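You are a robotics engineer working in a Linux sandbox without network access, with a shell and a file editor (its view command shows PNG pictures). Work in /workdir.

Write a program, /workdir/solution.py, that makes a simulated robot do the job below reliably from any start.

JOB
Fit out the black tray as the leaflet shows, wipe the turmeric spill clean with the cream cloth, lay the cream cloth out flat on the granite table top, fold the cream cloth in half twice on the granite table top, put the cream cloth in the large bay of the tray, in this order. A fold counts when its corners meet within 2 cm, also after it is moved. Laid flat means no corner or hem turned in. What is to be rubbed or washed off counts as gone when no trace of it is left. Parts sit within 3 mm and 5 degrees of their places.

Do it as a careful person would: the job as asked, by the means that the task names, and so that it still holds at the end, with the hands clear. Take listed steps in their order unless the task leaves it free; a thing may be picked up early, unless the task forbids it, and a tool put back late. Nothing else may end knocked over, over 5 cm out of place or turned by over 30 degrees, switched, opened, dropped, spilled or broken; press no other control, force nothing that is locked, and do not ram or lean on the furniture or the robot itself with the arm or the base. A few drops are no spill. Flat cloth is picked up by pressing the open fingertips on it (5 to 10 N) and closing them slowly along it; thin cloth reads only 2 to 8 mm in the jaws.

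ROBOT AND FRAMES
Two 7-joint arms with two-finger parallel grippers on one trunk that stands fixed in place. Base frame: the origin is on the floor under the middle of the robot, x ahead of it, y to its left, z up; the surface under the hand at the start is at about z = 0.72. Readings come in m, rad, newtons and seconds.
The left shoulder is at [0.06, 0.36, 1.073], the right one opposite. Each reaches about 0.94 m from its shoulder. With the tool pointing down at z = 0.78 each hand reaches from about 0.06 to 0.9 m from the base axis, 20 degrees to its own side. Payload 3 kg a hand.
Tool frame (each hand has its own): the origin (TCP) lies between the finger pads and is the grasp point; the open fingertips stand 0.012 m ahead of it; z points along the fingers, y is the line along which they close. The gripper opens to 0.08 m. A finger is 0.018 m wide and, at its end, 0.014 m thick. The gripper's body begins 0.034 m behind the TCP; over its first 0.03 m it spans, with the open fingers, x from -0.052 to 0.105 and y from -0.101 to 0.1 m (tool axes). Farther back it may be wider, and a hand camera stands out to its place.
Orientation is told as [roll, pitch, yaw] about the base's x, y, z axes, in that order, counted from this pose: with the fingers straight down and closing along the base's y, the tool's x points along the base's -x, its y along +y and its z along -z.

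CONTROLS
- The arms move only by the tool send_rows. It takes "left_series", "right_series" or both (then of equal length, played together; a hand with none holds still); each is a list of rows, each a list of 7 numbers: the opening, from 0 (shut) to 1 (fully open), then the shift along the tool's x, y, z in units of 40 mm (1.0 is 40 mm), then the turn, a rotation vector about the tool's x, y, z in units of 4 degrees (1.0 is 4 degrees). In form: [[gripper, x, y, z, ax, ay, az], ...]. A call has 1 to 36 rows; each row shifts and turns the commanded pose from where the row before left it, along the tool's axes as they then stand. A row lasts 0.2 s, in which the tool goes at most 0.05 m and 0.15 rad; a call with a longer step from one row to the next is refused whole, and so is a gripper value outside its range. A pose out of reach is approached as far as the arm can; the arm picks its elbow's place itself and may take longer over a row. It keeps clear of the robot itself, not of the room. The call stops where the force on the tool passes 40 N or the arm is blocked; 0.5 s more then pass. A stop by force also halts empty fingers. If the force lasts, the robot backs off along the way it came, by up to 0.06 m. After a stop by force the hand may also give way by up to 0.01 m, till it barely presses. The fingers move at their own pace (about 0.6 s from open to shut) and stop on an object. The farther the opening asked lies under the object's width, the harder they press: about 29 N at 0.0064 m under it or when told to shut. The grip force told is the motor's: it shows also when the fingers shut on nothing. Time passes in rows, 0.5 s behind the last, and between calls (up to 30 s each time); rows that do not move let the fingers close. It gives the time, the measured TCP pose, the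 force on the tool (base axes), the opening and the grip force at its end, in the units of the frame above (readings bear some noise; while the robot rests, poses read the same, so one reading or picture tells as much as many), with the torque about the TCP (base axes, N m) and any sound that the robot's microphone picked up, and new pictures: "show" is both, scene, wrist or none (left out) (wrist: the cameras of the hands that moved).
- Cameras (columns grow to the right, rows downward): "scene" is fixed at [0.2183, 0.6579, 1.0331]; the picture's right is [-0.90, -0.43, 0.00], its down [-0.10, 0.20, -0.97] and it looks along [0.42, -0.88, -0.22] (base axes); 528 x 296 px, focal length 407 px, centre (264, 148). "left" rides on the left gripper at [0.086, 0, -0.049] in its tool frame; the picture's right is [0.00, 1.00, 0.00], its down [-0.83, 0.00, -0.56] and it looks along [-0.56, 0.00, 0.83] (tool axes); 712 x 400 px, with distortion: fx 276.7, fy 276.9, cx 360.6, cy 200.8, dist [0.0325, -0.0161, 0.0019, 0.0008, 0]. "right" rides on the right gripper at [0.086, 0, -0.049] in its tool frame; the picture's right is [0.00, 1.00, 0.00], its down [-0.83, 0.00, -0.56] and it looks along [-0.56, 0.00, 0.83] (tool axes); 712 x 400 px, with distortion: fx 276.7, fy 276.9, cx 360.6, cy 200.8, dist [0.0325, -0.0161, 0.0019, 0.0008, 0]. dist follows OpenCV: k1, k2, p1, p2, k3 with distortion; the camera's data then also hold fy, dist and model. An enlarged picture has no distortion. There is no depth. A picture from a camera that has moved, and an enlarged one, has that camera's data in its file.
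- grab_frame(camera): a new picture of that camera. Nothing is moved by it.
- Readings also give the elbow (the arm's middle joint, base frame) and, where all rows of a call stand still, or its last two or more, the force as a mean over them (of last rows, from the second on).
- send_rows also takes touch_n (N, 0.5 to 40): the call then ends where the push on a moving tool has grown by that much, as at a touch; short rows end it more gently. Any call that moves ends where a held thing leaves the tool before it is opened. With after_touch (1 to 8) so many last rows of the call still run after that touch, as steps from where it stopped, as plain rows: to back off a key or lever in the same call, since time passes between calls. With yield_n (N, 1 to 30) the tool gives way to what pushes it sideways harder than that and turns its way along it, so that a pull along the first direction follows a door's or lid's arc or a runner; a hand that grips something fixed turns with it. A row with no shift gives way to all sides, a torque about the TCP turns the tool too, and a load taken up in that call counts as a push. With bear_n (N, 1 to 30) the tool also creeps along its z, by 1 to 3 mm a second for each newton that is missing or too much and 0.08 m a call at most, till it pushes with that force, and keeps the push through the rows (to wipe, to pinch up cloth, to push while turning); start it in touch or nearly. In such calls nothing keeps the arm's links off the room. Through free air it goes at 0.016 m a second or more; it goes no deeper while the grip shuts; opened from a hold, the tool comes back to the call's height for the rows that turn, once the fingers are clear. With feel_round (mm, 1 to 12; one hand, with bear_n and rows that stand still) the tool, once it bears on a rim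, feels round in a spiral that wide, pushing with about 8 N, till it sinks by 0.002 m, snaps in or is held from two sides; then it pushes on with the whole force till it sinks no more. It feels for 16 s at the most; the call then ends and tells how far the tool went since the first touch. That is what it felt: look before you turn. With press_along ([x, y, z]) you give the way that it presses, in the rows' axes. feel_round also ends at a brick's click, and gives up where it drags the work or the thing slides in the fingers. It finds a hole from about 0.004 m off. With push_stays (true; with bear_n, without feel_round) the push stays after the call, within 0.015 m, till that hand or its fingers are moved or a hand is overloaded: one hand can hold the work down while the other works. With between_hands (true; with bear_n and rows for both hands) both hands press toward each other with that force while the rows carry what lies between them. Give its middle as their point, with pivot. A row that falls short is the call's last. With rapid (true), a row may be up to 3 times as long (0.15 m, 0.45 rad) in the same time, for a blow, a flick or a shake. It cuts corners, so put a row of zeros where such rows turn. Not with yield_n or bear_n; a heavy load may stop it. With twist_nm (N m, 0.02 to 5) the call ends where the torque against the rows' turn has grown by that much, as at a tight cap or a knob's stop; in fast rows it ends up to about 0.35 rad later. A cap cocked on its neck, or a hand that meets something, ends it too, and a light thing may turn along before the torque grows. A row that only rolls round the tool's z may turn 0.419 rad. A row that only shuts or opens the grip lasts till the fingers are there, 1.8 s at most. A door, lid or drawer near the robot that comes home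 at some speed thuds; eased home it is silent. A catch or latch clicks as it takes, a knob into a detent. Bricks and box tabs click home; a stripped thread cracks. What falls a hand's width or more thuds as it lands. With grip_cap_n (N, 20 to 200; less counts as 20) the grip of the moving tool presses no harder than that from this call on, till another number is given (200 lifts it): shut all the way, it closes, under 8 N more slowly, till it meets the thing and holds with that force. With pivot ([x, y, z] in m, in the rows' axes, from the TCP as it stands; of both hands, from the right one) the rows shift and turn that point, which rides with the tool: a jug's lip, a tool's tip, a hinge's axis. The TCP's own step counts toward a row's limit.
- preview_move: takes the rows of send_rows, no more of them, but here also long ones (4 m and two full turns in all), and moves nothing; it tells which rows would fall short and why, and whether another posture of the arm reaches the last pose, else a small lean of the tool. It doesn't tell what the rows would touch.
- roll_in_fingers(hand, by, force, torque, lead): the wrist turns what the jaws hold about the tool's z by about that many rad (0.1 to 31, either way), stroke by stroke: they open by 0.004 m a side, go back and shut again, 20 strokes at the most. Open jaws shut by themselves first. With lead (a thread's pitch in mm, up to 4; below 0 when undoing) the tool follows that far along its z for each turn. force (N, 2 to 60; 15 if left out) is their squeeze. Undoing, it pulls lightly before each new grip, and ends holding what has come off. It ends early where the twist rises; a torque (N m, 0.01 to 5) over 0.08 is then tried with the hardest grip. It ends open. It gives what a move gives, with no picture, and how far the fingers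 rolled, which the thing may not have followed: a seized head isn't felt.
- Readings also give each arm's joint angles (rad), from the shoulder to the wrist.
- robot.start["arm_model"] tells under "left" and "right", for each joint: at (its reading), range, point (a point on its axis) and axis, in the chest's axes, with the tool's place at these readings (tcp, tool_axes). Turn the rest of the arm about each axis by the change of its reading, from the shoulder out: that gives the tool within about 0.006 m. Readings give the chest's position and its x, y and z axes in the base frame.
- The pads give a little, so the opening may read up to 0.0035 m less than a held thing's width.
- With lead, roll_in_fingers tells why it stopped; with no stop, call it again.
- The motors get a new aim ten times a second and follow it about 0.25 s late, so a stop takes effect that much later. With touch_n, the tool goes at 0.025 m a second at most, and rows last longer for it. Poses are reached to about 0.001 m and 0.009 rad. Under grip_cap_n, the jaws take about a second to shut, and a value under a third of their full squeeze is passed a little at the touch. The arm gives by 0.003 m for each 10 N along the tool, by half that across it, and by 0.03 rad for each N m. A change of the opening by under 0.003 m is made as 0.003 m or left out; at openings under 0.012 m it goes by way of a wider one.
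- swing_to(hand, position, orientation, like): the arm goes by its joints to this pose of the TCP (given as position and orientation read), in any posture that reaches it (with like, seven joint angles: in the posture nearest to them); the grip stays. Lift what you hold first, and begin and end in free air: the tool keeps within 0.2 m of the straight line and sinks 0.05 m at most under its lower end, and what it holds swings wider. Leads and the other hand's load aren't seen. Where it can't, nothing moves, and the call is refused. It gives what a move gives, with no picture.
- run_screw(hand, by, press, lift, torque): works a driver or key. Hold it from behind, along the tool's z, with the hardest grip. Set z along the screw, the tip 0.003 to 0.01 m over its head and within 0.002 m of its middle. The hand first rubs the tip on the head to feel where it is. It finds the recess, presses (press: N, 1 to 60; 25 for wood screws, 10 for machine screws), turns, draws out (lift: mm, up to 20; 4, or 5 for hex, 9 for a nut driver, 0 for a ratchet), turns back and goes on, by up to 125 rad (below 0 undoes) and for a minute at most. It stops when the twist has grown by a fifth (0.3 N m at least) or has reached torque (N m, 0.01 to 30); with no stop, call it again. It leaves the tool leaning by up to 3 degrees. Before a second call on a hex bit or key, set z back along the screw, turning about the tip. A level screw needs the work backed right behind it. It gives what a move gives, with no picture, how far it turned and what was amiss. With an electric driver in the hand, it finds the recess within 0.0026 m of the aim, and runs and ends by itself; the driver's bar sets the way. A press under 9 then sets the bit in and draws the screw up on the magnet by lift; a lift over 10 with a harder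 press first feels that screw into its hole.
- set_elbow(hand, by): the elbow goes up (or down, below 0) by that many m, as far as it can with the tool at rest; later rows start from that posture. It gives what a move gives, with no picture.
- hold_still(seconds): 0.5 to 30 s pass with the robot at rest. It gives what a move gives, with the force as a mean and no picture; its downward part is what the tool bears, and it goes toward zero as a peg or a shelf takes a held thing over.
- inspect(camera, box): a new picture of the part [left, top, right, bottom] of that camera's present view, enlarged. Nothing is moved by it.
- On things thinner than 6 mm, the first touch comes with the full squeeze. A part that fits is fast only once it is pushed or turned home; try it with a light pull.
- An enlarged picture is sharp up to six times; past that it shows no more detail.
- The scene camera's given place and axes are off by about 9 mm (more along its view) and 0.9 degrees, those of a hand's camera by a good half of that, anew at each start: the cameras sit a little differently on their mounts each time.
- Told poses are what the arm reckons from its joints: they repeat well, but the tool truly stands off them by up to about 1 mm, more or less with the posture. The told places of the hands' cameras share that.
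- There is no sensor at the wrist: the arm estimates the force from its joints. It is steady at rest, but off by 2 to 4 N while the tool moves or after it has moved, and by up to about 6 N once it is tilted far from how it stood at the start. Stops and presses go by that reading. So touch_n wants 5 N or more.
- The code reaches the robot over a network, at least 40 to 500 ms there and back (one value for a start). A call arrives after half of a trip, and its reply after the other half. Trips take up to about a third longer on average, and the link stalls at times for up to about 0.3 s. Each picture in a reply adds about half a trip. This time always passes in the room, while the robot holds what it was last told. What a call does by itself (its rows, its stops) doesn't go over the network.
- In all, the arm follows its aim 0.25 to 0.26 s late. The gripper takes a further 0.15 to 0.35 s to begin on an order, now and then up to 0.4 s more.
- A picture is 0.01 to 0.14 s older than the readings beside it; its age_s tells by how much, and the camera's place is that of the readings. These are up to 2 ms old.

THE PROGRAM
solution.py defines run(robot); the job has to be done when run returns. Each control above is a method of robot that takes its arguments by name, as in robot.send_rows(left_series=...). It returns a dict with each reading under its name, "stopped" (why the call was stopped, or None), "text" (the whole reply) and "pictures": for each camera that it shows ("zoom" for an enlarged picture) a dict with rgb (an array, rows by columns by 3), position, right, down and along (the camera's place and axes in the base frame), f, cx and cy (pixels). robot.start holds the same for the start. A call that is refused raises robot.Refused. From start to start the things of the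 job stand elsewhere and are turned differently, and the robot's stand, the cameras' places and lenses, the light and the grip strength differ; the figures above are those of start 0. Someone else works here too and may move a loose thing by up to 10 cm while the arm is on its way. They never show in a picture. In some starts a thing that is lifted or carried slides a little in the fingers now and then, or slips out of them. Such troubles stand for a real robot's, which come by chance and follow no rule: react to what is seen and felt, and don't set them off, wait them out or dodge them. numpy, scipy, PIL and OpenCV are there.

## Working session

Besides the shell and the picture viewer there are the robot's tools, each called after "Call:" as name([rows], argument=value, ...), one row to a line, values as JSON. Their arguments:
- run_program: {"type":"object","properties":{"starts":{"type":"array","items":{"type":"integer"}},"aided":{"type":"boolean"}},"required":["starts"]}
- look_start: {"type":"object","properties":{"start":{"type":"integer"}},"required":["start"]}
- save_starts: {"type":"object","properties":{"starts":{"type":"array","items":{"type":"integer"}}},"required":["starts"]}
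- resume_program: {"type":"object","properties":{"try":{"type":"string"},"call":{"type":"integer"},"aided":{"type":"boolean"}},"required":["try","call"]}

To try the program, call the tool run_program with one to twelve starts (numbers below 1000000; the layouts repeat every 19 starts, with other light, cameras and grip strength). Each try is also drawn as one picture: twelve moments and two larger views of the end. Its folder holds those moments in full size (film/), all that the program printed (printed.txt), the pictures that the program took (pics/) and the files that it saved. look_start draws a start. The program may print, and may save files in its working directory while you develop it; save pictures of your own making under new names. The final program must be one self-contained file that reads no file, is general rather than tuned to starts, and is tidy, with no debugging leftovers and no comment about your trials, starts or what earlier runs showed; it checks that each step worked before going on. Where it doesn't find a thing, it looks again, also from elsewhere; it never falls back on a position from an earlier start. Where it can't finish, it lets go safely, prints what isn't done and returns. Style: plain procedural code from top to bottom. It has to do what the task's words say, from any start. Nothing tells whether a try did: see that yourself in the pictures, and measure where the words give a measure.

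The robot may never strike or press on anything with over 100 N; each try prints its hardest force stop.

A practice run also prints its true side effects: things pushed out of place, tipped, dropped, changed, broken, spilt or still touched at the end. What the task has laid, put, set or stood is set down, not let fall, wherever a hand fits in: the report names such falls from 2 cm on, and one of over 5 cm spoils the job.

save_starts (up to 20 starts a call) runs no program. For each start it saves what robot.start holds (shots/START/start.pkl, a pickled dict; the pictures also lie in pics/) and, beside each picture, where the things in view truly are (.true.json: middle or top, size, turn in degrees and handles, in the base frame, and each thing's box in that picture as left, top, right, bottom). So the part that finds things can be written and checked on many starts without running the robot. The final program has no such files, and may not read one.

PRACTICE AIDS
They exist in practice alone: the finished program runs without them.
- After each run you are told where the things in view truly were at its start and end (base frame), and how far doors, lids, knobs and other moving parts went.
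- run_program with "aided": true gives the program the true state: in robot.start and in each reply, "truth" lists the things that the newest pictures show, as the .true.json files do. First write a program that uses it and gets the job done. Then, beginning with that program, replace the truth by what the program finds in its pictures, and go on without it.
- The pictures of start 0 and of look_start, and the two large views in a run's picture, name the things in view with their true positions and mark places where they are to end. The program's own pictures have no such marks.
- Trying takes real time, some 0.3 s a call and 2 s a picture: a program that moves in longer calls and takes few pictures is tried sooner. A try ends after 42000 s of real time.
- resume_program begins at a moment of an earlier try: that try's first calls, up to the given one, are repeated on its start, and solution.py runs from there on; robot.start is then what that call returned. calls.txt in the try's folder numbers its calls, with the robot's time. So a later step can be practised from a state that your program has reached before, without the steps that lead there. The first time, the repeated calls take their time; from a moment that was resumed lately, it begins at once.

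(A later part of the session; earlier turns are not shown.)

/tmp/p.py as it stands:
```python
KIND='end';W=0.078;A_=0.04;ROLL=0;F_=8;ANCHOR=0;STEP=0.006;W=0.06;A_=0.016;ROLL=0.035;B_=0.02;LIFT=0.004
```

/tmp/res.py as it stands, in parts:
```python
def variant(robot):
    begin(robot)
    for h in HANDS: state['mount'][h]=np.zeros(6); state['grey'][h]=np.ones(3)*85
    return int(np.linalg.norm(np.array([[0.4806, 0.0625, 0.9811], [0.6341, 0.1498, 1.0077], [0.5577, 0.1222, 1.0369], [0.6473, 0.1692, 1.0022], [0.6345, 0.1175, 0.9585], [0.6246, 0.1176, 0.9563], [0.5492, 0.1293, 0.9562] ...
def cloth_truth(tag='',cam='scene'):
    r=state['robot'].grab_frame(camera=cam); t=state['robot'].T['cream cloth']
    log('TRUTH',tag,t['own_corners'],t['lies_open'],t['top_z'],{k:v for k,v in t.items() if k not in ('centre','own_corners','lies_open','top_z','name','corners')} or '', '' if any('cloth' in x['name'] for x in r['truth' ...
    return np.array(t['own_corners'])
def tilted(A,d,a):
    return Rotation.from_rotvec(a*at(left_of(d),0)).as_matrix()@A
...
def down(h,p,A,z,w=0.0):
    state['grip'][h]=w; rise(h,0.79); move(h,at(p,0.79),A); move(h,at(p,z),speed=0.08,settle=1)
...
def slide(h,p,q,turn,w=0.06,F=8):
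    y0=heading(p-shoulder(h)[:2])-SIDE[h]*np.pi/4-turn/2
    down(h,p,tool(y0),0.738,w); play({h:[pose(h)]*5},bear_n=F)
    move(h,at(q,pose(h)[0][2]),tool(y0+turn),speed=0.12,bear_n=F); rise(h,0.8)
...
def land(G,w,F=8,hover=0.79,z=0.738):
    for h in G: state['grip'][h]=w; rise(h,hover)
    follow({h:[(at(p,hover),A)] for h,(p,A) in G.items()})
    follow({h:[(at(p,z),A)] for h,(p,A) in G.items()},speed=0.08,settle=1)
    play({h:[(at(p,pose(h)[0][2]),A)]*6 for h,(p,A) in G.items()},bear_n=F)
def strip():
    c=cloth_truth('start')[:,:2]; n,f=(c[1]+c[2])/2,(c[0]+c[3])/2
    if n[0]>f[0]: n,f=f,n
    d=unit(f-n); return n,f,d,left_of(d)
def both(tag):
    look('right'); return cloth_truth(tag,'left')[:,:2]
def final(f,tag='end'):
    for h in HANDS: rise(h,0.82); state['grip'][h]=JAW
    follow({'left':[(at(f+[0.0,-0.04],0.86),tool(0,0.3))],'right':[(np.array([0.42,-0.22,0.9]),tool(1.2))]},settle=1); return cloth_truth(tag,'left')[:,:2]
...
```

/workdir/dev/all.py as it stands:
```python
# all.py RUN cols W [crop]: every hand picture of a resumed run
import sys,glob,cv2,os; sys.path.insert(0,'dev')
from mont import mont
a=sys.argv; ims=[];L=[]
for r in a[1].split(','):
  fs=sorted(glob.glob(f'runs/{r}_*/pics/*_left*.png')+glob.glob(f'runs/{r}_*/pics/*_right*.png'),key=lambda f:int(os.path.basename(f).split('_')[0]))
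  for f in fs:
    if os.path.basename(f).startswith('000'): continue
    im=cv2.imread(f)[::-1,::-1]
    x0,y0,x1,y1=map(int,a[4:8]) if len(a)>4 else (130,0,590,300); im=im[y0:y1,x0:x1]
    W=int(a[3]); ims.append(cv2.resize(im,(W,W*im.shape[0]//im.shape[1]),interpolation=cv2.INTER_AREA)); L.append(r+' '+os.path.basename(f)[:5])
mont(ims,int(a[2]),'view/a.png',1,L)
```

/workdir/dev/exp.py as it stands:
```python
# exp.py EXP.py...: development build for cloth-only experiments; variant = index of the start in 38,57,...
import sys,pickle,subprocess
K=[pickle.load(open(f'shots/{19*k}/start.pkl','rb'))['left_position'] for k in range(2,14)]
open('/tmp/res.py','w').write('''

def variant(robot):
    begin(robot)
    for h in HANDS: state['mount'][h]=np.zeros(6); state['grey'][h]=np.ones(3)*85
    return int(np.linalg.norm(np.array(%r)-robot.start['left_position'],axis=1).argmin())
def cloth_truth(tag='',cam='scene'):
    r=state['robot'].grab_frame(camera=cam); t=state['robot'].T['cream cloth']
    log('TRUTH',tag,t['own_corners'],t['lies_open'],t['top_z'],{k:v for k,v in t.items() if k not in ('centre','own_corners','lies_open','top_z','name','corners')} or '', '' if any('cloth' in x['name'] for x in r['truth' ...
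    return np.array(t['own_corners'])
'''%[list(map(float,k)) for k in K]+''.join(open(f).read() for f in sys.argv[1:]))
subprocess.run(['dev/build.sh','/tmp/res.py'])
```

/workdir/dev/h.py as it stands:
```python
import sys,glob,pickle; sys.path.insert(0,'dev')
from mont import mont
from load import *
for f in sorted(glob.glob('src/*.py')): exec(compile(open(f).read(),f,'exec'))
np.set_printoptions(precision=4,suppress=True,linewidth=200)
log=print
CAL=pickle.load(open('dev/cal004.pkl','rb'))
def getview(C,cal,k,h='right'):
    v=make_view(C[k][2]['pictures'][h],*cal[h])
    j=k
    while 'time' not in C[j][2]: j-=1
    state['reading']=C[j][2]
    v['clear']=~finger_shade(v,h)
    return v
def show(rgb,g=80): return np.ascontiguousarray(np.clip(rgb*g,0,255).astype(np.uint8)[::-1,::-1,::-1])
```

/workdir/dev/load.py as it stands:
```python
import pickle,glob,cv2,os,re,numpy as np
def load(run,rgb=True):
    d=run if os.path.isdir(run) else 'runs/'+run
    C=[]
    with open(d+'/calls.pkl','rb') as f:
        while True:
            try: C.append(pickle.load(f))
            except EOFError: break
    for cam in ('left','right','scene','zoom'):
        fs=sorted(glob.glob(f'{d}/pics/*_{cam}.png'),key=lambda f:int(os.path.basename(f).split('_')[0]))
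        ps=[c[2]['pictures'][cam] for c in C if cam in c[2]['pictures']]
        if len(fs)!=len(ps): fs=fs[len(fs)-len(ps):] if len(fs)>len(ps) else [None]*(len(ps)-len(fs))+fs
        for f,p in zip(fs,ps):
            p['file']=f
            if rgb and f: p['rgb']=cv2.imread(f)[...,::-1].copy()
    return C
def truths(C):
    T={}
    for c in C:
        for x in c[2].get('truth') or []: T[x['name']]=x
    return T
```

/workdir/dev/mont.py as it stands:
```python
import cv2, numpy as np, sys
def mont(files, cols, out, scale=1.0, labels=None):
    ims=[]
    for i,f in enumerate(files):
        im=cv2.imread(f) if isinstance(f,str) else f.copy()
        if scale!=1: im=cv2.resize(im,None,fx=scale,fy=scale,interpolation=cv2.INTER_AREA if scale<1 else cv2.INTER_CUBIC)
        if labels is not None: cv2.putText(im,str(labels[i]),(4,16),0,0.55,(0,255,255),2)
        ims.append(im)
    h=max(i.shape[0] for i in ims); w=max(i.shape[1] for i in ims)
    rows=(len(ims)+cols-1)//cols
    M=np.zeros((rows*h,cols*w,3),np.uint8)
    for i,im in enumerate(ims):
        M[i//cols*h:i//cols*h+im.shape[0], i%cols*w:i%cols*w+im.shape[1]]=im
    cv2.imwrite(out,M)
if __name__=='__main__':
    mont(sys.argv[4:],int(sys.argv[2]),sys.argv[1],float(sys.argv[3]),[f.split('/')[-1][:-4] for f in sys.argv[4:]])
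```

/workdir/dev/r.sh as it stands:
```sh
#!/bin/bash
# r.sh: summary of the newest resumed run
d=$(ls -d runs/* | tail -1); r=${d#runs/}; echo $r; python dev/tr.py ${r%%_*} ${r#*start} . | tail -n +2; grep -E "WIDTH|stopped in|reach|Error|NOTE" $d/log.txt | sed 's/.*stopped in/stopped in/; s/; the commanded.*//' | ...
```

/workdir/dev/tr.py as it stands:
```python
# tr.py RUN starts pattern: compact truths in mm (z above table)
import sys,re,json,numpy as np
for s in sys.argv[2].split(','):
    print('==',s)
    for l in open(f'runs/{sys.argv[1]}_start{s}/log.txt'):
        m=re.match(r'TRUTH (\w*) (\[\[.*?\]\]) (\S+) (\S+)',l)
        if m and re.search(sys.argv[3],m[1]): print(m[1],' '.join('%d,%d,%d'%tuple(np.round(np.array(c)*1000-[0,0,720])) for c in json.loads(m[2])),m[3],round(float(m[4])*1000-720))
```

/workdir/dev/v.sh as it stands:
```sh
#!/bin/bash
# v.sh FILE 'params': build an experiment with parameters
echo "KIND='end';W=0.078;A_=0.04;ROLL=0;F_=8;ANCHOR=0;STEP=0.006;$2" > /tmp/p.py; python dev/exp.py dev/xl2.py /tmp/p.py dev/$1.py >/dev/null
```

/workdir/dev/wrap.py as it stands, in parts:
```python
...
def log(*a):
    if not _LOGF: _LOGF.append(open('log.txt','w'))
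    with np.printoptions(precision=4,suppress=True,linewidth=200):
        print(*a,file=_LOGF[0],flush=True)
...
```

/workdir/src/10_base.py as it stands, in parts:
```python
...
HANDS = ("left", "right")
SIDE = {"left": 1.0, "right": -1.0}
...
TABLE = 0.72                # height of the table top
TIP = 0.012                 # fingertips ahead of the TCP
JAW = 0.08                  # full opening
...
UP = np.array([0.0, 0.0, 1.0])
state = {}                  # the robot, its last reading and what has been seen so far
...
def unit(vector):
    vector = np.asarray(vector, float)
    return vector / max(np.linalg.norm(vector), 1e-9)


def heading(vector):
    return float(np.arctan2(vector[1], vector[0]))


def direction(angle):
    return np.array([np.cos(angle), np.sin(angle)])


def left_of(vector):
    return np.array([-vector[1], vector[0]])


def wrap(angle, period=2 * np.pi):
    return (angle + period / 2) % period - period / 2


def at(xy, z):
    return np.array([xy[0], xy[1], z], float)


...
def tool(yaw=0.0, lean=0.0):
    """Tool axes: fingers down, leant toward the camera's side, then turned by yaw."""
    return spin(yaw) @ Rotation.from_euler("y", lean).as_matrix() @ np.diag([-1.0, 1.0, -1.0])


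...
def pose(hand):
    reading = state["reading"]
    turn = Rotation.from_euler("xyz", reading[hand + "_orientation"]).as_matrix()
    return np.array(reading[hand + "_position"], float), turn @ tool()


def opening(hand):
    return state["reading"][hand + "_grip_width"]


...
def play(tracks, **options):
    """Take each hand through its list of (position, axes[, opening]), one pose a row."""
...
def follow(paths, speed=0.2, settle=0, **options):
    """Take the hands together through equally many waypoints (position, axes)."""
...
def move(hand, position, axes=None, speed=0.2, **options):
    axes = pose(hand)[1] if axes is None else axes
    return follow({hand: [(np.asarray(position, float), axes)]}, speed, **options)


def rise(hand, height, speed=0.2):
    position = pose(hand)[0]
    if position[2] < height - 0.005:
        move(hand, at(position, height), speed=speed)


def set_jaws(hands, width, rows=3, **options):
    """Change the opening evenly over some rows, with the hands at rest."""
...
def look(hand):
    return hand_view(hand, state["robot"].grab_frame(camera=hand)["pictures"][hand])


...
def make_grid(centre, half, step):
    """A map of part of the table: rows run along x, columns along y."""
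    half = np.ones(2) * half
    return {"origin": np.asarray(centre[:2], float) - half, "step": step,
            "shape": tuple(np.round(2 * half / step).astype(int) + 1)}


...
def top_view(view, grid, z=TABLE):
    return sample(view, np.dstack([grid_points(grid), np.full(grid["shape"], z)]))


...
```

```bash
cd /workdir && dev/r.sh; python dev/all.py 030 4 420
```

```text
030_start209
start 428,252,5 697,208,1 698,213,5 424,251,10 0.52 19
pinched 470,237,9 695,209,1 677,238,1 470,236,11 0.45 28
laid 646,210,15 702,211,1 685,241,1 645,210,16 0.26 37
pinned 646,210,13 702,212,1 685,241,1 645,210,14 0.26 36
open 642,222,19 703,212,1 686,241,1 633,214,30 0.26 43
rel 705,212,32 750,206,1 733,235,1 755,198,12 0.27 33
opened 705,212,32 750,206,1 733,235,1 755,198,12 0.27 33
end 705,212,32 750,206,1 733,235,1 755,198,12 0.27 33
WIDTH 0.0031 0.0087
```

View /workdir/view/a.png

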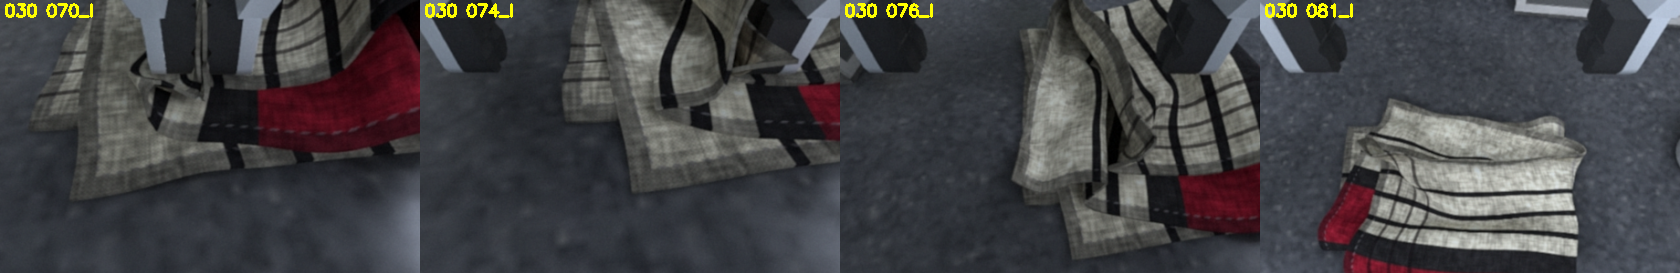

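```bash
cd /workdir && python -c "
import cv2
im=cv2.imread('runs/030_start209/film.png');print(im.shape)
h=im.shape[0]
cv2.imwrite('view/a.png',im[int(h*0.5):])
import json,glob
for s in range(19):
    T={}
    for f in glob.glob(f'shots/{s}/pics/*.true.json')+glob.glob(f'shots/{s}/*.true.json'):
        d=json.load(open(f)); d=d if isinstance(d,list) else d.get('things',d)
        for x in d: T[x['name']]=x
    t=T['granite table top']; print(s,t.get('top') or t.get('centre'),T['cream cloth']['centre'])
"
```

```text
(1000, 1280, 3)
0 [0.65, -0.15, 0.72] [0.582, 0.195, 0.725]
1 [0.65, -0.1, 0.72] [0.601, 0.231, 0.725]
2 [0.65, 0.05, 0.72] [0.642, 0.349, 0.725]
3 [0.7, -0.05, 0.72] [0.632, 0.263, 0.725]
4 [0.65, -0.1, 0.72] [0.604, 0.242, 0.725]
5 [0.65, -0.05, 0.72] [0.642, 0.249, 0.725]
6 [0.7, -0.1, 0.72] [0.68, 0.24, 0.725]
7 [0.65, -0.05, 0.72] [0.584, 0.253, 0.725]
8 [0.65, -0.05, 0.72] [0.625, 0.265, 0.725]
9 [0.65, 0.0, 0.72] [0.594, 0.332, 0.725]
10 [0.7, 0.05, 0.72] [0.653, 0.419, 0.725]
11 [0.65, 0.0, 0.72] [0.581, 0.282, 0.725]
12 [0.65, -0.05, 0.72] [0.638, 0.311, 0.725]
13 [0.7, 0.0, 0.72] [0.656, 0.339, 0.725]
14 [0.65, 0.05, 0.72] [0.62, 0.365, 0.725]
15 [0.65, -0.05, 0.72] [0.634, 0.313, 0.725]
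16 [0.65, 0.05, 0.72] [0.634, 0.366, 0.725]
17 [0.65, -0.05, 0.72] [0.606, 0.27, 0.725]
18 [0.7, -0.05, 0.72] [0.659, 0.281, 0.725]
```

View /workdir/view/a.png

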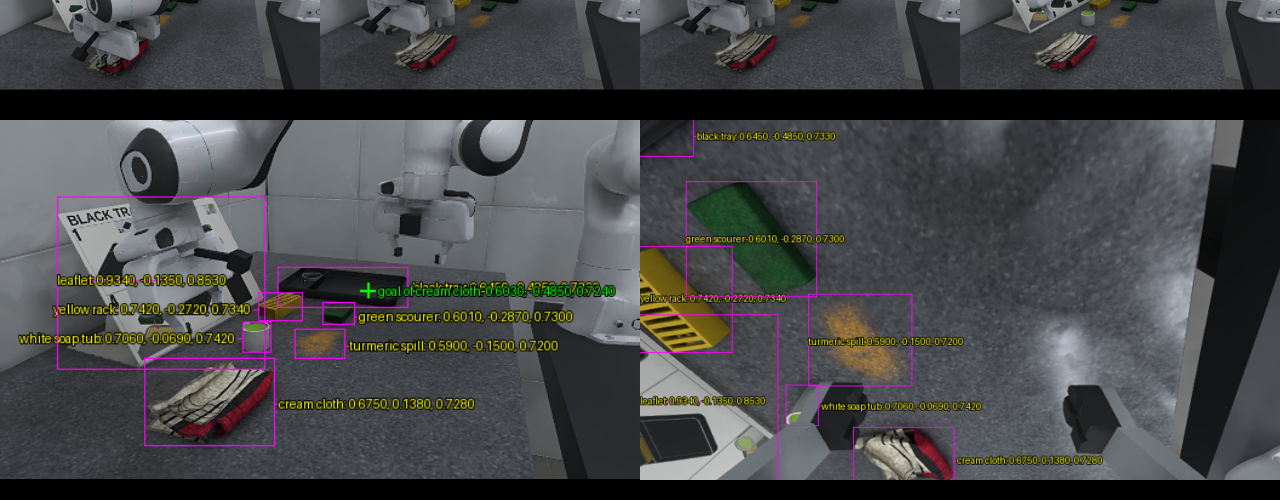

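```bash
cd /workdir && tail -4 runs/027_start209/calls.txt | cut -c1-150; cat > dev/y5.py <<'EOF'
def nudge(h,p,v,z,A,w,tag):
    down(h,p,A,z+0.001,w); move(h,at(p,z),A,settle=1); move(h,at(p+v,z),A,speed=0.04,settle=1); rise(h,0.79); return cloth_truth(tag)[:,:2]
def run(robot):
    variant(robot); c=cloth_truth('start')[:,:2]; d=direction(-0.13); e=left_of(d); h='left'; A=tool(heading(d))
    slide(h,c[1]-0.075*d-0.08*e,np.array([0.55,0.14]),0,0.07); c=cloth_truth('slid')[:,:2]
    for back,z in ((0.12,0.747),(0.12,0.743),(0.12,0.740),(0.08,0.740),(0.08,0.738)):
        c=nudge(h,c[1]-back*d-0.075*e,0.02*d,z,A,0.08,'n%d_%d'%(back*1000,z*1000-732))
    final(c[1]-[0.08,0.03])
EOF
dev/v.sh y5 ''
```

```text
64 123.7 s send_rows
65 124.5 s send_rows
66 128.3 s send_rows
67 128.4 s grab_frame
```

Call:
resume_program(try="027_start209", call=66, aided=true)

```text
start 209: the program ran to its end; ended at 171 s after 40 calls; force stops 0; side effects: none; picture: runs/031_start209/film.png
truly, at the start (base frame, m): yellow rack middle [0.742, -0.272, 0.734], turned -100.0 degrees; white soap tub middle [0.706, -0.069, 0.742], turned -57.0 degrees; green scourer middle [0.601, -0.287, 0.73], turned 88.0 degrees; cream cloth middle [0.582, 0.195, 0.725], its own corners [[0.594, 0.227, 0.725], [0.382, 0.143, 0.724], [0.515, 0.233, 0.722], [0.785, 0.244, 0.721]], 57% lying open; turmeric spill middle [0.59, -0.15, 0.72], turned -90.0 degrees; granite table top top [0.65, -0.15, 0.72], turned -90.0 degrees; large bay of the tray top [0.603, -0.485, 0.724], turned -90.0 degrees; black tray middle [0.645, -0.485, 0.733], turned -90.0 degrees
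truly, at the end (base frame, m): yellow rack middle [0.742, -0.272, 0.734], turned -100.0 degrees; white soap tub middle [0.706, -0.069, 0.742], turned -57.0 degrees; green scourer middle [0.601, -0.287, 0.73], turned 88.0 degrees; cream cloth middle [0.558, 0.139, 0.724], its own corners [[0.614, 0.216, 0.726], [0.653, 0.197, 0.721], [0.655, 0.203, 0.724], [0.629, 0.204, 0.736]], 30% lying open; turmeric spill middle [0.59, -0.15, 0.72], turned -90.0 degrees; granite table top top [0.65, -0.15, 0.72], turned -90.0 degrees; black tray middle [0.645, -0.485, 0.733], turned -90.0 degrees; leaflet middle [0.934, -0.135, 0.853], turned -96.0 degrees
```

```bash
cd /workdir && dev/r.sh; python dev/all.py 031 4 420
```

```text
031_start209
start 682,212,6 721,201,1 722,207,4 698,203,16 0.3 22
slid 597,220,7 636,208,1 637,214,4 613,211,16 0.3 22
n120_15 597,220,7 636,208,1 637,214,4 613,211,16 0.3 22
n120_11 595,222,7 636,208,1 637,214,4 612,212,16 0.3 22
n120_8 595,223,7 636,209,1 637,214,4 612,213,16 0.3 22
n80_8 595,223,6 636,209,1 637,214,4 612,213,16 0.3 22
n80_6 614,216,6 653,197,1 655,203,4 629,204,16 0.3 22
end 614,216,6 653,197,1 655,203,4 629,204,16 0.3 22
```

```bash
cd /workdir && cat > dev/y6.py <<'EOF'
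def run(robot):
    variant(robot); n,f,d,e=strip(); h='left'; o0,o1=unit(e-d),unit(e+d); y0=heading(-o0)
    p=n-A_*o0
    land({h:(p,tool(y0,L0))},W,6,z=0.74); set_jaws([h],0.0,rows=int(W/0.007),bear_n=6); log('WIDTH',opening(h))
    c=cloth_truth('pinched',h)[:,:2]; f=(c[1]+c[2])/2; g=f-G_*o1; z=0.735; Hh=HH
    P=[(at(p+(g-p)*u-IN*e*np.sin(np.pi*u),zz),tool(y0+YAW*u,L0+(L1-L0)*u)) for u,zz in ((0.1,z+0.45*Hh),(0.3,z+0.88*Hh),(0.55,z+Hh),(0.8,z+0.7*Hh),(0.97,z+0.3*Hh),(1,ZEND))]
    follow({h:P},0.12,settle=1); cloth_truth('laid',h)
    set_jaws([h],0.06,rows=4); cloth_truth('open',h); rise(h,0.8,0.08); cloth_truth('rel')
    final(f-[0.1,0.03])
EOF
dev/v.sh y6 'W=0.066;A_=0.02;L0=0;L1=0;YAW=-np.pi/2;G_=0.024;HH=0.11;IN=0.0;ZEND=0.742'
```

```text
(no output)
```

Call:
resume_program(try="019_start209", call=46, aided=true)

```text
start 209: the program ran to its end; ended at 119 s after 15 calls; force stops 0; side effects: none; picture: runs/032_start209/film.png
truly, at the start (base frame, m): yellow rack middle [0.742, -0.272, 0.734], turned -100.0 degrees; white soap tub middle [0.706, -0.069, 0.742], turned -57.0 degrees; green scourer middle [0.601, -0.287, 0.73], turned 88.0 degrees; cream cloth middle [0.582, 0.195, 0.725], its own corners [[0.594, 0.227, 0.725], [0.382, 0.143, 0.724], [0.515, 0.233, 0.722], [0.785, 0.244, 0.721]], 57% lying open; turmeric spill middle [0.59, -0.15, 0.72], turned -90.0 degrees; granite table top top [0.65, -0.15, 0.72], turned -90.0 degrees; large bay of the tray top [0.603, -0.485, 0.724], turned -90.0 degrees; black tray middle [0.645, -0.485, 0.733], turned -90.0 degrees
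truly, at the end (base frame, m): yellow rack middle [0.742, -0.272, 0.734], turned -100.0 degrees; white soap tub middle [0.706, -0.069, 0.742], turned -57.0 degrees; green scourer middle [0.601, -0.287, 0.73], turned 88.0 degrees; cream cloth middle [0.604, 0.149, 0.728], its own corners [[0.685, 0.208, 0.739], [0.688, 0.215, 0.721], [0.687, 0.221, 0.725], [0.683, 0.208, 0.74]], 29% lying open; turmeric spill middle [0.59, -0.15, 0.72], turned -90.0 degrees; granite table top top [0.65, -0.15, 0.72], turned -90.0 degrees; large bay of the tray top [0.603, -0.485, 0.724], turned -90.0 degrees; black tray middle [0.645, -0.485, 0.733], turned -90.0 degrees; leaflet middle [0.934, -0.135, 0.853], turned -96.0 degrees
```

```bash
cd /workdir && dev/r.sh; dev/v.sh y6 'W=0.066;A_=0.014;L0=-0.7;L1=0.7;YAW=np.pi/2;G_=0.02;HH=0.11;IN=0.0;ZEND=0.79'; python - <<'EOF'
import sys; sys.path.insert(0,'dev')
exec(open('dev/h.py').read())
for l in (-0.7,0.7): A=tool(0,l); print(l,'z',A[:,2],'cam',A@[0.105,0,-0.034])
EOF
```

```text
032_start209
start 428,252,5 697,208,1 698,213,5 424,251,10 0.52 19
pinched 428,250,9 688,215,1 687,221,5 428,247,7 0.48 25
laid 682,213,16 688,215,1 687,221,4 680,213,15 0.28 35
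open 685,208,19 688,215,1 687,221,5 683,208,20 0.29 32
rel 685,208,19 688,215,1 687,221,5 683,208,20 0.29 32
end 685,208,19 688,215,1 687,221,5 683,208,20 0.29 32
WIDTH 0.0034
-0.7 z [ 0.6442  0.     -0.7648] cam [-0.1022  0.     -0.0416]
0.7 z [-0.6442  0.     -0.7648] cam [-0.0584  0.      0.0936]
```

```bash
cd /workdir && python dev/all.py 032 4 420 130 0 590 400
```

```text
(no output)
```

View /workdir/view/a.png

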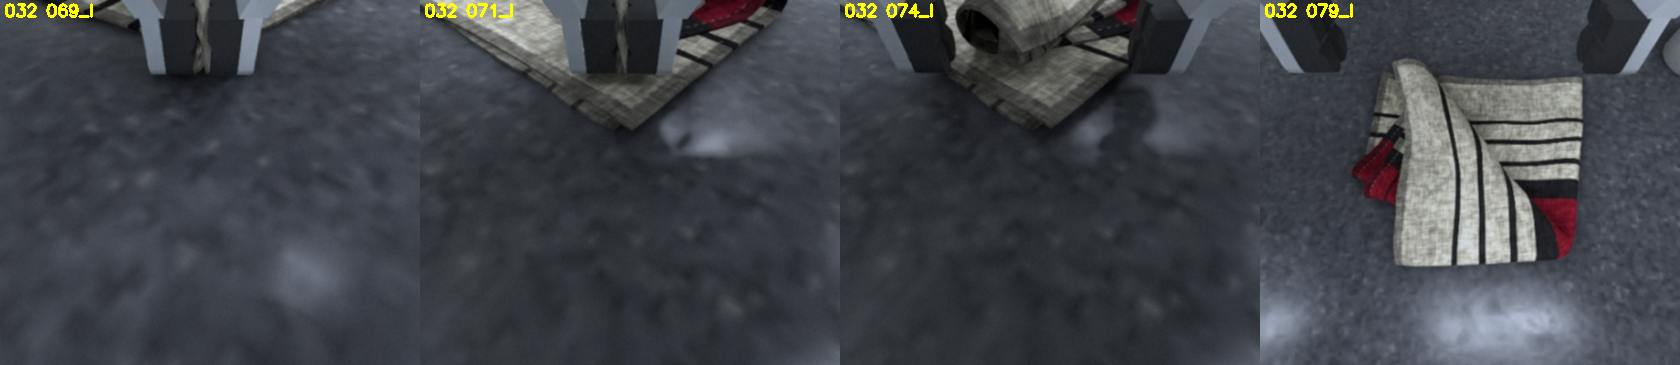

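```bash
cd /workdir && cat > dev/y7.py <<'EOF'
def run(robot):
    variant(robot); n,f,d,e=strip(); t=heading(d); H=HANDS
    def ax(h,off,roll=0,out=0.15): return tilted(tool(t-SIDE[h]*(np.pi/2-off),-out),d,roll)
    tip={'left':n,'right':n-WID*e}; o0={h:unit(SIDE[h]*e-d) for h in H}
    p={h:tip[h]-A_[i]*o0[h] for i,h in enumerate(H)}
    land({h:(p[h],ax(h,Y0[i],0,0)) for i,h in enumerate(H)},W,6,z=0.74)
    for _ in range(3):
        if set_jaws(H,0.0,rows=int(W/0.007),bear_n=6): break
    log('WIDTH',opening('left'),opening('right'))
    c=both('pinched'); f=(c[1]+c[2])/2; z=0.735; Hh=HH
    P={}
    for i,h in enumerate(H):
        g=p[h]+((f-p[h])@d-G_[i])*d+((f-(c[0]+c[3])/2)@e)*e
        P[h]=[(at(p[h]+(g-p[h])*u,zz),ax(h,Y0[i]+(Y1[i]-Y0[i])*u,R1*u)) for u,zz in ((0.1,z+0.45*Hh),(0.3,z+0.88*Hh),(0.55,z+Hh),(0.8,z+0.7*Hh),(0.97,z+0.3*Hh),(1,ZEND))]
    follow(P,0.12,settle=1); both('laid')
    set_jaws(H,0.08,rows=4); both('open'); follow({h:[(at(pose(h)[0],0.8),pose(h)[1])] for h in H},0.08); cloth_truth('rel')
    final(f-[0.1,0.03])
EOF
dev/v.sh y7 'WID=0.17;W=0.076;A_=(0.02,0.024);Y0=(0.7,0.4);Y1=(-0.7,-0.4);R1=0.2;G_=(0.025,0.028);HH=0.1;ZEND=0.745'
```

```text
(no output)
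```

Call:
resume_program(try="019_start209", call=46, aided=true)

```text
start 209: the program ran to its end; ended at 127 s after 20 calls; force stops 0; side effects: none; picture: runs/033_start209/film.png
truly, at the start (base frame, m): yellow rack middle [0.742, -0.272, 0.734], turned -100.0 degrees; white soap tub middle [0.706, -0.069, 0.742], turned -57.0 degrees; green scourer middle [0.601, -0.287, 0.73], turned 88.0 degrees; cream cloth middle [0.582, 0.195, 0.725], its own corners [[0.594, 0.227, 0.725], [0.382, 0.143, 0.724], [0.515, 0.233, 0.722], [0.785, 0.244, 0.721]], 57% lying open; turmeric spill middle [0.59, -0.15, 0.72], turned -90.0 degrees; granite table top top [0.65, -0.15, 0.72], turned -90.0 degrees; large bay of the tray top [0.603, -0.485, 0.724], turned -90.0 degrees; black tray middle [0.645, -0.485, 0.733], turned -90.0 degrees
truly, at the end (base frame, m): yellow rack middle [0.742, -0.272, 0.734], turned -100.0 degrees; white soap tub middle [0.706, -0.069, 0.742], turned -57.0 degrees; green scourer middle [0.601, -0.287, 0.73], turned 88.0 degrees; cream cloth middle [0.629, 0.12, 0.73], its own corners [[0.674, 0.179, 0.756], [0.718, 0.164, 0.721], [0.72, 0.168, 0.726], [0.676, 0.163, 0.763]], 25% lying open; turmeric spill middle [0.59, -0.15, 0.72], turned -90.0 degrees; granite table top top [0.65, -0.15, 0.72], turned -90.0 degrees; large bay of the tray top [0.603, -0.485, 0.724], turned -90.0 degrees; black tray middle [0.645, -0.485, 0.733], turned -90.0 degrees; leaflet middle [0.934, -0.135, 0.853], turned -96.0 degrees
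```

```bash
cd /workdir && dev/r.sh; python dev/all.py 033 4 380 130 0 590 300
```

```text
033_start209
start 428,252,5 697,208,1 698,213,5 424,251,10 0.52 19
pinched 431,245,1 686,193,1 687,197,6 429,246,16 0.45 35
laid 663,193,9 698,187,1 700,191,6 671,198,23 0.22 45
open 677,179,15 719,162,1 721,167,3 668,175,26 0.24 44
rel 675,183,29 718,164,1 720,168,6 675,165,40 0.25 40
end 674,179,36 718,164,1 720,168,6 676,163,43 0.25 43
stopped in row 9 (right hand): the held thing left the tool
WIDTH 0.0031 0.0036
```

View /workdir/view/a.png

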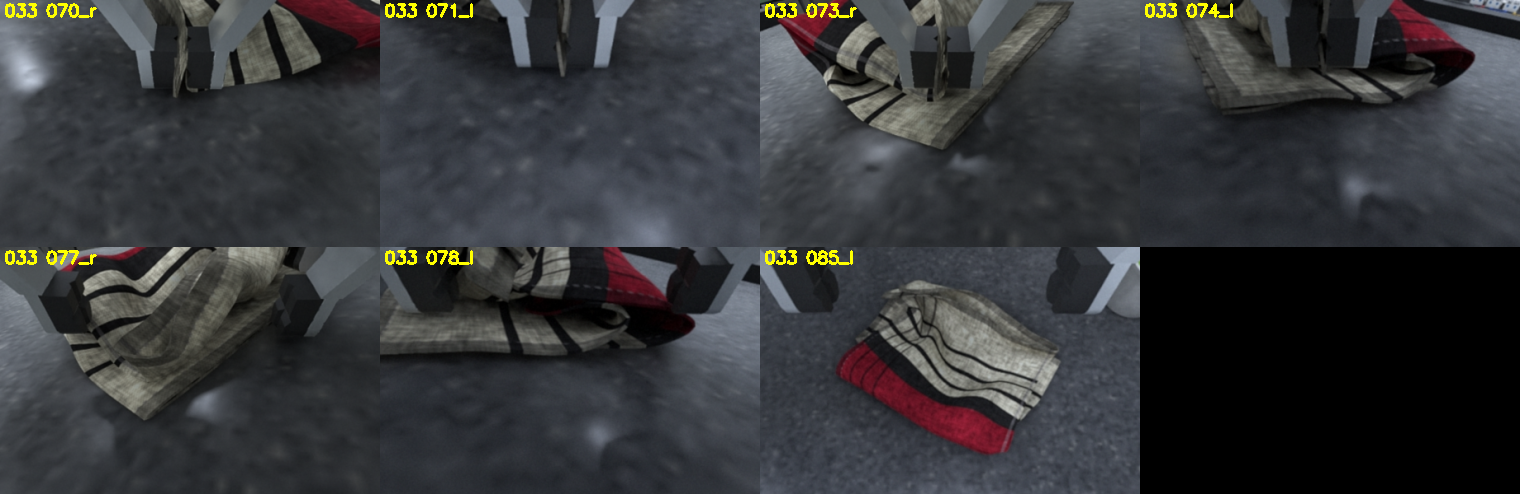

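```bash
cd /workdir && cat >> dev/xl2.py <<'EOF'
def tip_pose(p,z,d,roll,yaw=None):
    "pose with the middle of the fingertips at (p,z); roll<0: fingers point along d"
    A=tilted(tool(heading(d)+np.pi/2 if yaw is None else yaw),d,roll); return at(p,z)-TIP*A[:,2],A
def edge_clamp(x,Y,roll=1.1,w=0.06,out=0.005):
    h='left'; d=np.array([0,-1.0]); p,A=tip_pose((x,Y+out),TABLE+0.003,d,-roll); up=A[:,1]*np.sign(A[2,1])
    def at_w(w): return p+(w/2*up-UP*w*0.55),A,w
    state['grip'][h]=w; rise(h,0.82); q=at_w(w)[0]+[0,0.055,0]
    follow({h:[(at(q,0.82),A),(q,A)]}); move(h,at_w(w)[0],A,speed=0.08,settle=1); cloth_truth('under',h)
    play({h:[at_w(max(0,w*(1-i/7))) for i in range(1,11)]}); log('WIDTH',opening(h))
    return cloth_truth('clamped',h)[:,:2]
def put_strip(x,y,ang):
    for k in range(2):
        c=cloth_truth('strip')[:,:2]; n,f=(c[0]+c[3])/2,(c[1]+c[2])/2; d=unit(f-n); e=left_of(d); D=direction(ang)
        p=f-0.14*d-0.075*e; q=np.array([x,y])-0.14*D-0.075*left_of(D)
        if np.linalg.norm(p-q)>0.004 or abs(wrap(ang-heading(d)))>0.03: slide('left',p,q,wrap(ang-heading(d)),0.07)
    return cloth_truth('put')[:,:2]
EOF
cat > dev/y8.py <<'EOF'
def run(robot):
    variant(robot); h='left'; Y=0.52; d=np.array([0,-1.0])
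    if PUT: c=put_strip(0.45,Y+0.03,np.pi/2); state['grip'][h]=JAW; move(h,(0.5,Y-0.05,0.97),tool(0,0.2),settle=1)
    c=cloth_truth('top',h)[:,:2]
    x=c[1,0]+B_; c=edge_clamp(x,Y); n,f=(c[1]+c[2])/2,(c[0]+c[3])/2
    bite=0.025; p=np.array([x,Y+0.005]); g=np.array([x+f[0]-n[0],f[1]+bite-EXTRA]); z=TABLE+0.003
    def P(a): u=(1-np.cos(a))/2; return tip_pose(p+(g-p)*u,z+HH*np.sin(a)+ZE*u,d,-1.1+min(1.1+R1,a*0.8))
    A=np.linspace(0,np.pi,9)
    follow({h:[P(a) for a in A[1:5]]},0.1); cloth_truth('up'); look(h)
    follow({h:[P(a) for a in A[5:8]]},0.1); cloth_truth('over'); look(h)
    follow({h:[P(A[8])]},0.08); cloth_truth('laid',h)
    set_jaws([h],0.04,rows=2); move(h,pose(h)[0]-0.04*pose(h)[1][:,2],speed=0.08); c=cloth_truth('rel',h)[:,:2]
    final(c[0]+[0.06,0.1])
EOF
dev/v.sh y8 'PUT=1;B_=0.075;HH=0.085;ZE=0.028;R1=0.6;EXTRA=0.005'
```

```text
(no output)
```

Call:
resume_program(try="019_start209", call=46, aided=true)

```text
start 209: the program ran to its end; ended at 124 s after 29 calls; force stops 4, the hardest at 59 N; side effects: none; picture: runs/034_start209/film.png
truly, at the start (base frame, m): yellow rack middle [0.742, -0.272, 0.734], turned -100.0 degrees; white soap tub middle [0.706, -0.069, 0.742], turned -57.0 degrees; green scourer middle [0.601, -0.287, 0.73], turned 88.0 degrees; cream cloth middle [0.582, 0.195, 0.725], its own corners [[0.594, 0.227, 0.725], [0.382, 0.143, 0.724], [0.515, 0.233, 0.722], [0.785, 0.244, 0.721]], 57% lying open; turmeric spill middle [0.59, -0.15, 0.72], turned -90.0 degrees; granite table top top [0.65, -0.15, 0.72], turned -90.0 degrees; large bay of the tray top [0.603, -0.485, 0.724], turned -90.0 degrees; black tray middle [0.645, -0.485, 0.733], turned -90.0 degrees
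truly, at the end (base frame, m): yellow rack middle [0.742, -0.272, 0.734], turned -100.0 degrees; white soap tub middle [0.706, -0.069, 0.742], turned -57.0 degrees; green scourer middle [0.601, -0.287, 0.73], turned 88.0 degrees; cream cloth middle [0.535, 0.415, 0.722], its own corners [[0.45, 0.273, 0.725], [0.452, 0.546, 0.711], [0.447, 0.549, 0.717], [0.451, 0.27, 0.731]], 52% lying open; turmeric spill middle [0.59, -0.15, 0.72], turned -90.0 degrees; granite table top top [0.65, -0.15, 0.72], turned -90.0 degrees; large bay of the tray top [0.603, -0.485, 0.724], turned -90.0 degrees; black tray middle [0.645, -0.485, 0.733], turned -90.0 degrees
```

```bash
cd /workdir && dev/r.sh; python dev/all.py 034 4 400 0 0 712 400
```

```text
034_start209
strip 428,252,5 697,208,1 698,213,5 424,251,10 0.52 19
strip 449,278,5 455,549,-10 449,552,-4 451,274,10 0.5 19
put 449,278,5 455,549,-10 449,552,-4 451,274,10 0.5 19
top 449,278,5 455,549,-10 449,552,-4 451,274,10 0.5 19
under 449,278,5 455,549,-10 449,552,-4 451,274,10 0.5 19
clamped 449,278,5 455,550,-10 449,553,-4 451,275,10 0.5 18
up 449,278,5 455,548,-13 450,552,-8 451,275,10 0.5 19
over 449,278,5 456,548,-8 450,551,-4 451,275,10 0.5 19
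laid 450,272,5 452,545,-9 447,548,-5 451,269,10 0.52 18
rel 450,273,5 452,547,-7 447,550,2 451,270,11 0.52 18
end 450,273,5 452,546,-9 447,549,-3 451,270,11 0.52 18
stopped in row 4 (left hand): the force on the tool passed its limit at 58 N (the readings are from after the stop)
WIDTH 0.0328
stopped in row 2 (left hand): the force on the tool passed its limit at 49 N (the readings are from after the stop)
stopped in row 3 (left hand): the force on the tool passed its limit at 54 N (the readings are from after the stop)
stopped in row 3 (left hand): the force on the tool passed its limit at 59 N (the readings are from after the stop)
```

View /workdir/view/a.png

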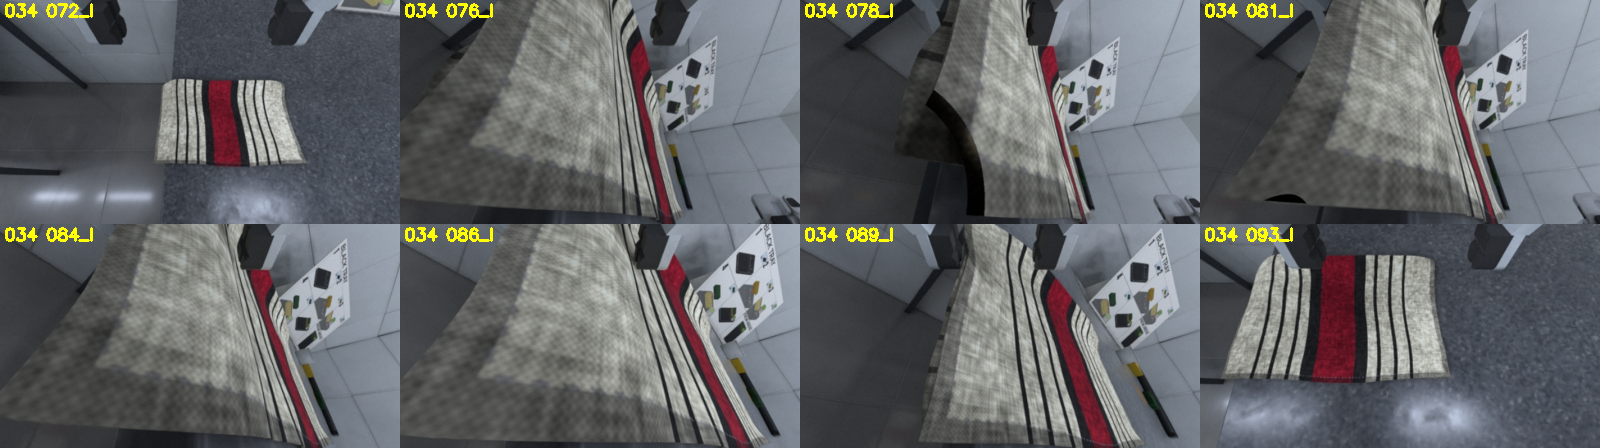

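```bash
cd /workdir && grep -v TRUTH runs/034_start209/log.txt | sed -n 8,24p | cut -c1-230; sed -n 54,60p runs/034_start209/calls.txt; grep -m1 -o "granite.*" runs/034_start209/printed.txt; python - <<'EOF'
import sys; sys.path.insert(0,'dev')
from load import *
C=load('034_start209',False); print(truths(C)['granite table top'])
EOF
```

```text
  #8 grab_frame scene
  #9 106.8 send_  L [0.5002, 0.47, 0.9707] [0.0, 0.203, -0.002] F[0.2, 0.5, -0.5] w0.0798 
  #10 grab_frame left
  #11 109.8 send_  L [0.5303, 0.5776, 0.7218] [-1.1, 0.0, -0.002] F[-1.6, 0.1, 0.0] w0.0599 
  #12 111.4 send_  L [0.5296, 0.5218, 0.7225] [-1.098, 0.0, 0.0] F[-1.6, 0.0, -0.9] w0.0599 
  #13 grab_frame left
  #14 113.0 send_  L [0.5304, 0.5285, 0.7127] [-1.099, -0.002, 0.002] F[3.7, 2.5, -3.8] w0.0328 stopped in row 4 (left hand): the force on the tool passed its limit at 58 N (the readings are from after the stop); the commanded pos
WIDTH 0.0328
  #15 grab_frame left
  #16 114.3 send_  L [0.5302, 0.5274, 0.7133] [-1.047, -0.003, 0.006] F[-1.0, 1.2, -1.4] w0.0417 stopped in row 2 (left hand): the force on the tool passed its limit at 49 N (the readings are from after the stop); the commanded po
  #17 grab_frame scene
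  #18 grab_frame left
  #19 115.7 send_  L [0.5299, 0.5248, 0.7143] [-0.936, -0.01, 0.012] F[0.1, 4.5, -5.0] w0.0364 stopped in row 3 (left hand): the force on the tool passed its limit at 54 N (the readings are from after the stop); the commanded pose
  #20 grab_frame scene
  #21 grab_frame left
  #22 117.1 send_  L [0.53, 0.5206, 0.7158] [-0.798, -0.021, 0.021] F[2.8, 1.9, -4.9] w0.0431 stopped in row 3 (left hand): the force on the tool passed its limit at 59 N (the readings are from after the stop); the commanded pose 
  #23 grab_frame left
54 104.8 s grab_frame
55 106.8 s send_rows
56 106.9 s grab_frame
57 109.8 s send_rows
58 111.4 s send_rows
59 111.5 s grab_frame
60 113.0 s send_rows
{'name': 'granite table top', 'top': [0.65, -0.15, 0.72], 'size': [1.34, 0.85], 'yaw': -90.0}
```

```bash
cd /workdir && python - <<'EOF'
exec(open('dev/h.py').read())
C=load('034_start209')
cal={h:(np.zeros(6),np.ones(3)*85) for h in HANDS}
ims=[]
for k in (10,len(C)-1):
    v=getview(C,cal,k,'left'); g=make_grid((0.52,0.5),(0.2,0.1),0.0007); rgb,seen=top_view(v,g); im=show(rgb,100)
    for y in (0.52,0.54):
        j=int(g['shape'][1]-1-(y-0.4)/0.0007); im[:60,j]=(0,255,255); im[-60:,j]=(0,255,255)
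    ims.append(im)
mont(ims,2,'view/a.png')
EOF
```

```text
(no output)
```

View /workdir/view/a.png

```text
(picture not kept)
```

```bash
cd /workdir && sed -i 's/Y=0.52;/Y=0.53;/; s/put_strip(0.45,Y+0.03,/put_strip(0.45,Y+0.028,/' dev/y8.py && dev/v.sh y8 'PUT=1;B_=0.075;HH=0.085;ZE=0.028;R1=0.6;EXTRA=0.005'
```

```text
(no output)
```

Call:
resume_program(try="019_start209", call=46, aided=true)

```text
start 209: the program ran to its end; ended at 134 s after 34 calls; force stops 0; side effects: none; picture: runs/035_start209/film.png
truly, at the start (base frame, m): yellow rack middle [0.742, -0.272, 0.734], turned -100.0 degrees; white soap tub middle [0.706, -0.069, 0.742], turned -57.0 degrees; green scourer middle [0.601, -0.287, 0.73], turned 88.0 degrees; cream cloth middle [0.582, 0.195, 0.725], its own corners [[0.594, 0.227, 0.725], [0.382, 0.143, 0.724], [0.515, 0.233, 0.722], [0.785, 0.244, 0.721]], 57% lying open; turmeric spill middle [0.59, -0.15, 0.72], turned -90.0 degrees; granite table top top [0.65, -0.15, 0.72], turned -90.0 degrees; large bay of the tray top [0.603, -0.485, 0.724], turned -90.0 degrees; black tray middle [0.645, -0.485, 0.733], turned -90.0 degrees
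truly, at the end (base frame, m): yellow rack middle [0.742, -0.272, 0.734], turned -100.0 degrees; white soap tub middle [0.706, -0.069, 0.742], turned -57.0 degrees; green scourer middle [0.601, -0.287, 0.73], turned 88.0 degrees; cream cloth middle [0.531, 0.349, 0.727], its own corners [[0.451, 0.302, 0.721], [0.442, 0.343, 0.733], [0.451, 0.264, 0.732], [0.452, 0.302, 0.723]], 26% lying open; turmeric spill middle [0.59, -0.15, 0.72], turned -90.0 degrees; granite table top top [0.65, -0.15, 0.72], turned -90.0 degrees; large bay of the tray top [0.603, -0.485, 0.724], turned -90.0 degrees; black tray middle [0.645, -0.485, 0.733], turned -90.0 degrees
```

```bash
cd /workdir && dev/r.sh; python dev/all.py 035 4 400 0 0 712 400
```

```text
035_start209
strip 428,252,5 697,208,1 698,213,5 424,251,10 0.52 19
strip 449,286,5 455,548,-23 449,553,-18 450,282,10 0.49 18
put 452,292,5 453,544,-31 448,552,-28 453,288,10 0.48 18
top 452,292,5 453,544,-31 448,552,-28 453,288,10 0.48 18
under 452,292,5 453,541,-32 448,548,-30 453,288,10 0.46 18
clamped 451,300,5 465,552,-32 467,568,-21 453,301,11 0.46 18
up 452,302,5 453,456,78 455,399,124 454,302,11 0.3 124
over 451,301,5 446,348,32 452,289,66 454,302,10 0.22 81
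laid 451,302,5 443,347,9 448,283,36 453,302,6 0.22 51
rel 451,302,1 442,343,13 451,264,12 452,302,3 0.26 32
end 451,302,1 442,343,13 451,264,12 452,302,3 0.26 32
WIDTH 0.0078
```

View /workdir/view/a.png

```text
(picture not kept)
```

```bash
cd /workdir && sed -i 's/p=f-0.14\*d-0.075\*e; q=/p=n+0.138*d-0.075*e; q=/' dev/xl2.py && sed -i 's/put_strip(0.45,Y+0.028,/put_strip(0.45,Y+0.022,/; s/bite=0.025;/bite=0.018;/' dev/y8.py && dev/v.sh y8 'PUT=1;B_=0.06;HH=0.09;ZE=0.028;R1=0.6;EXTRA=0.005'
```

```text
(no output)
```

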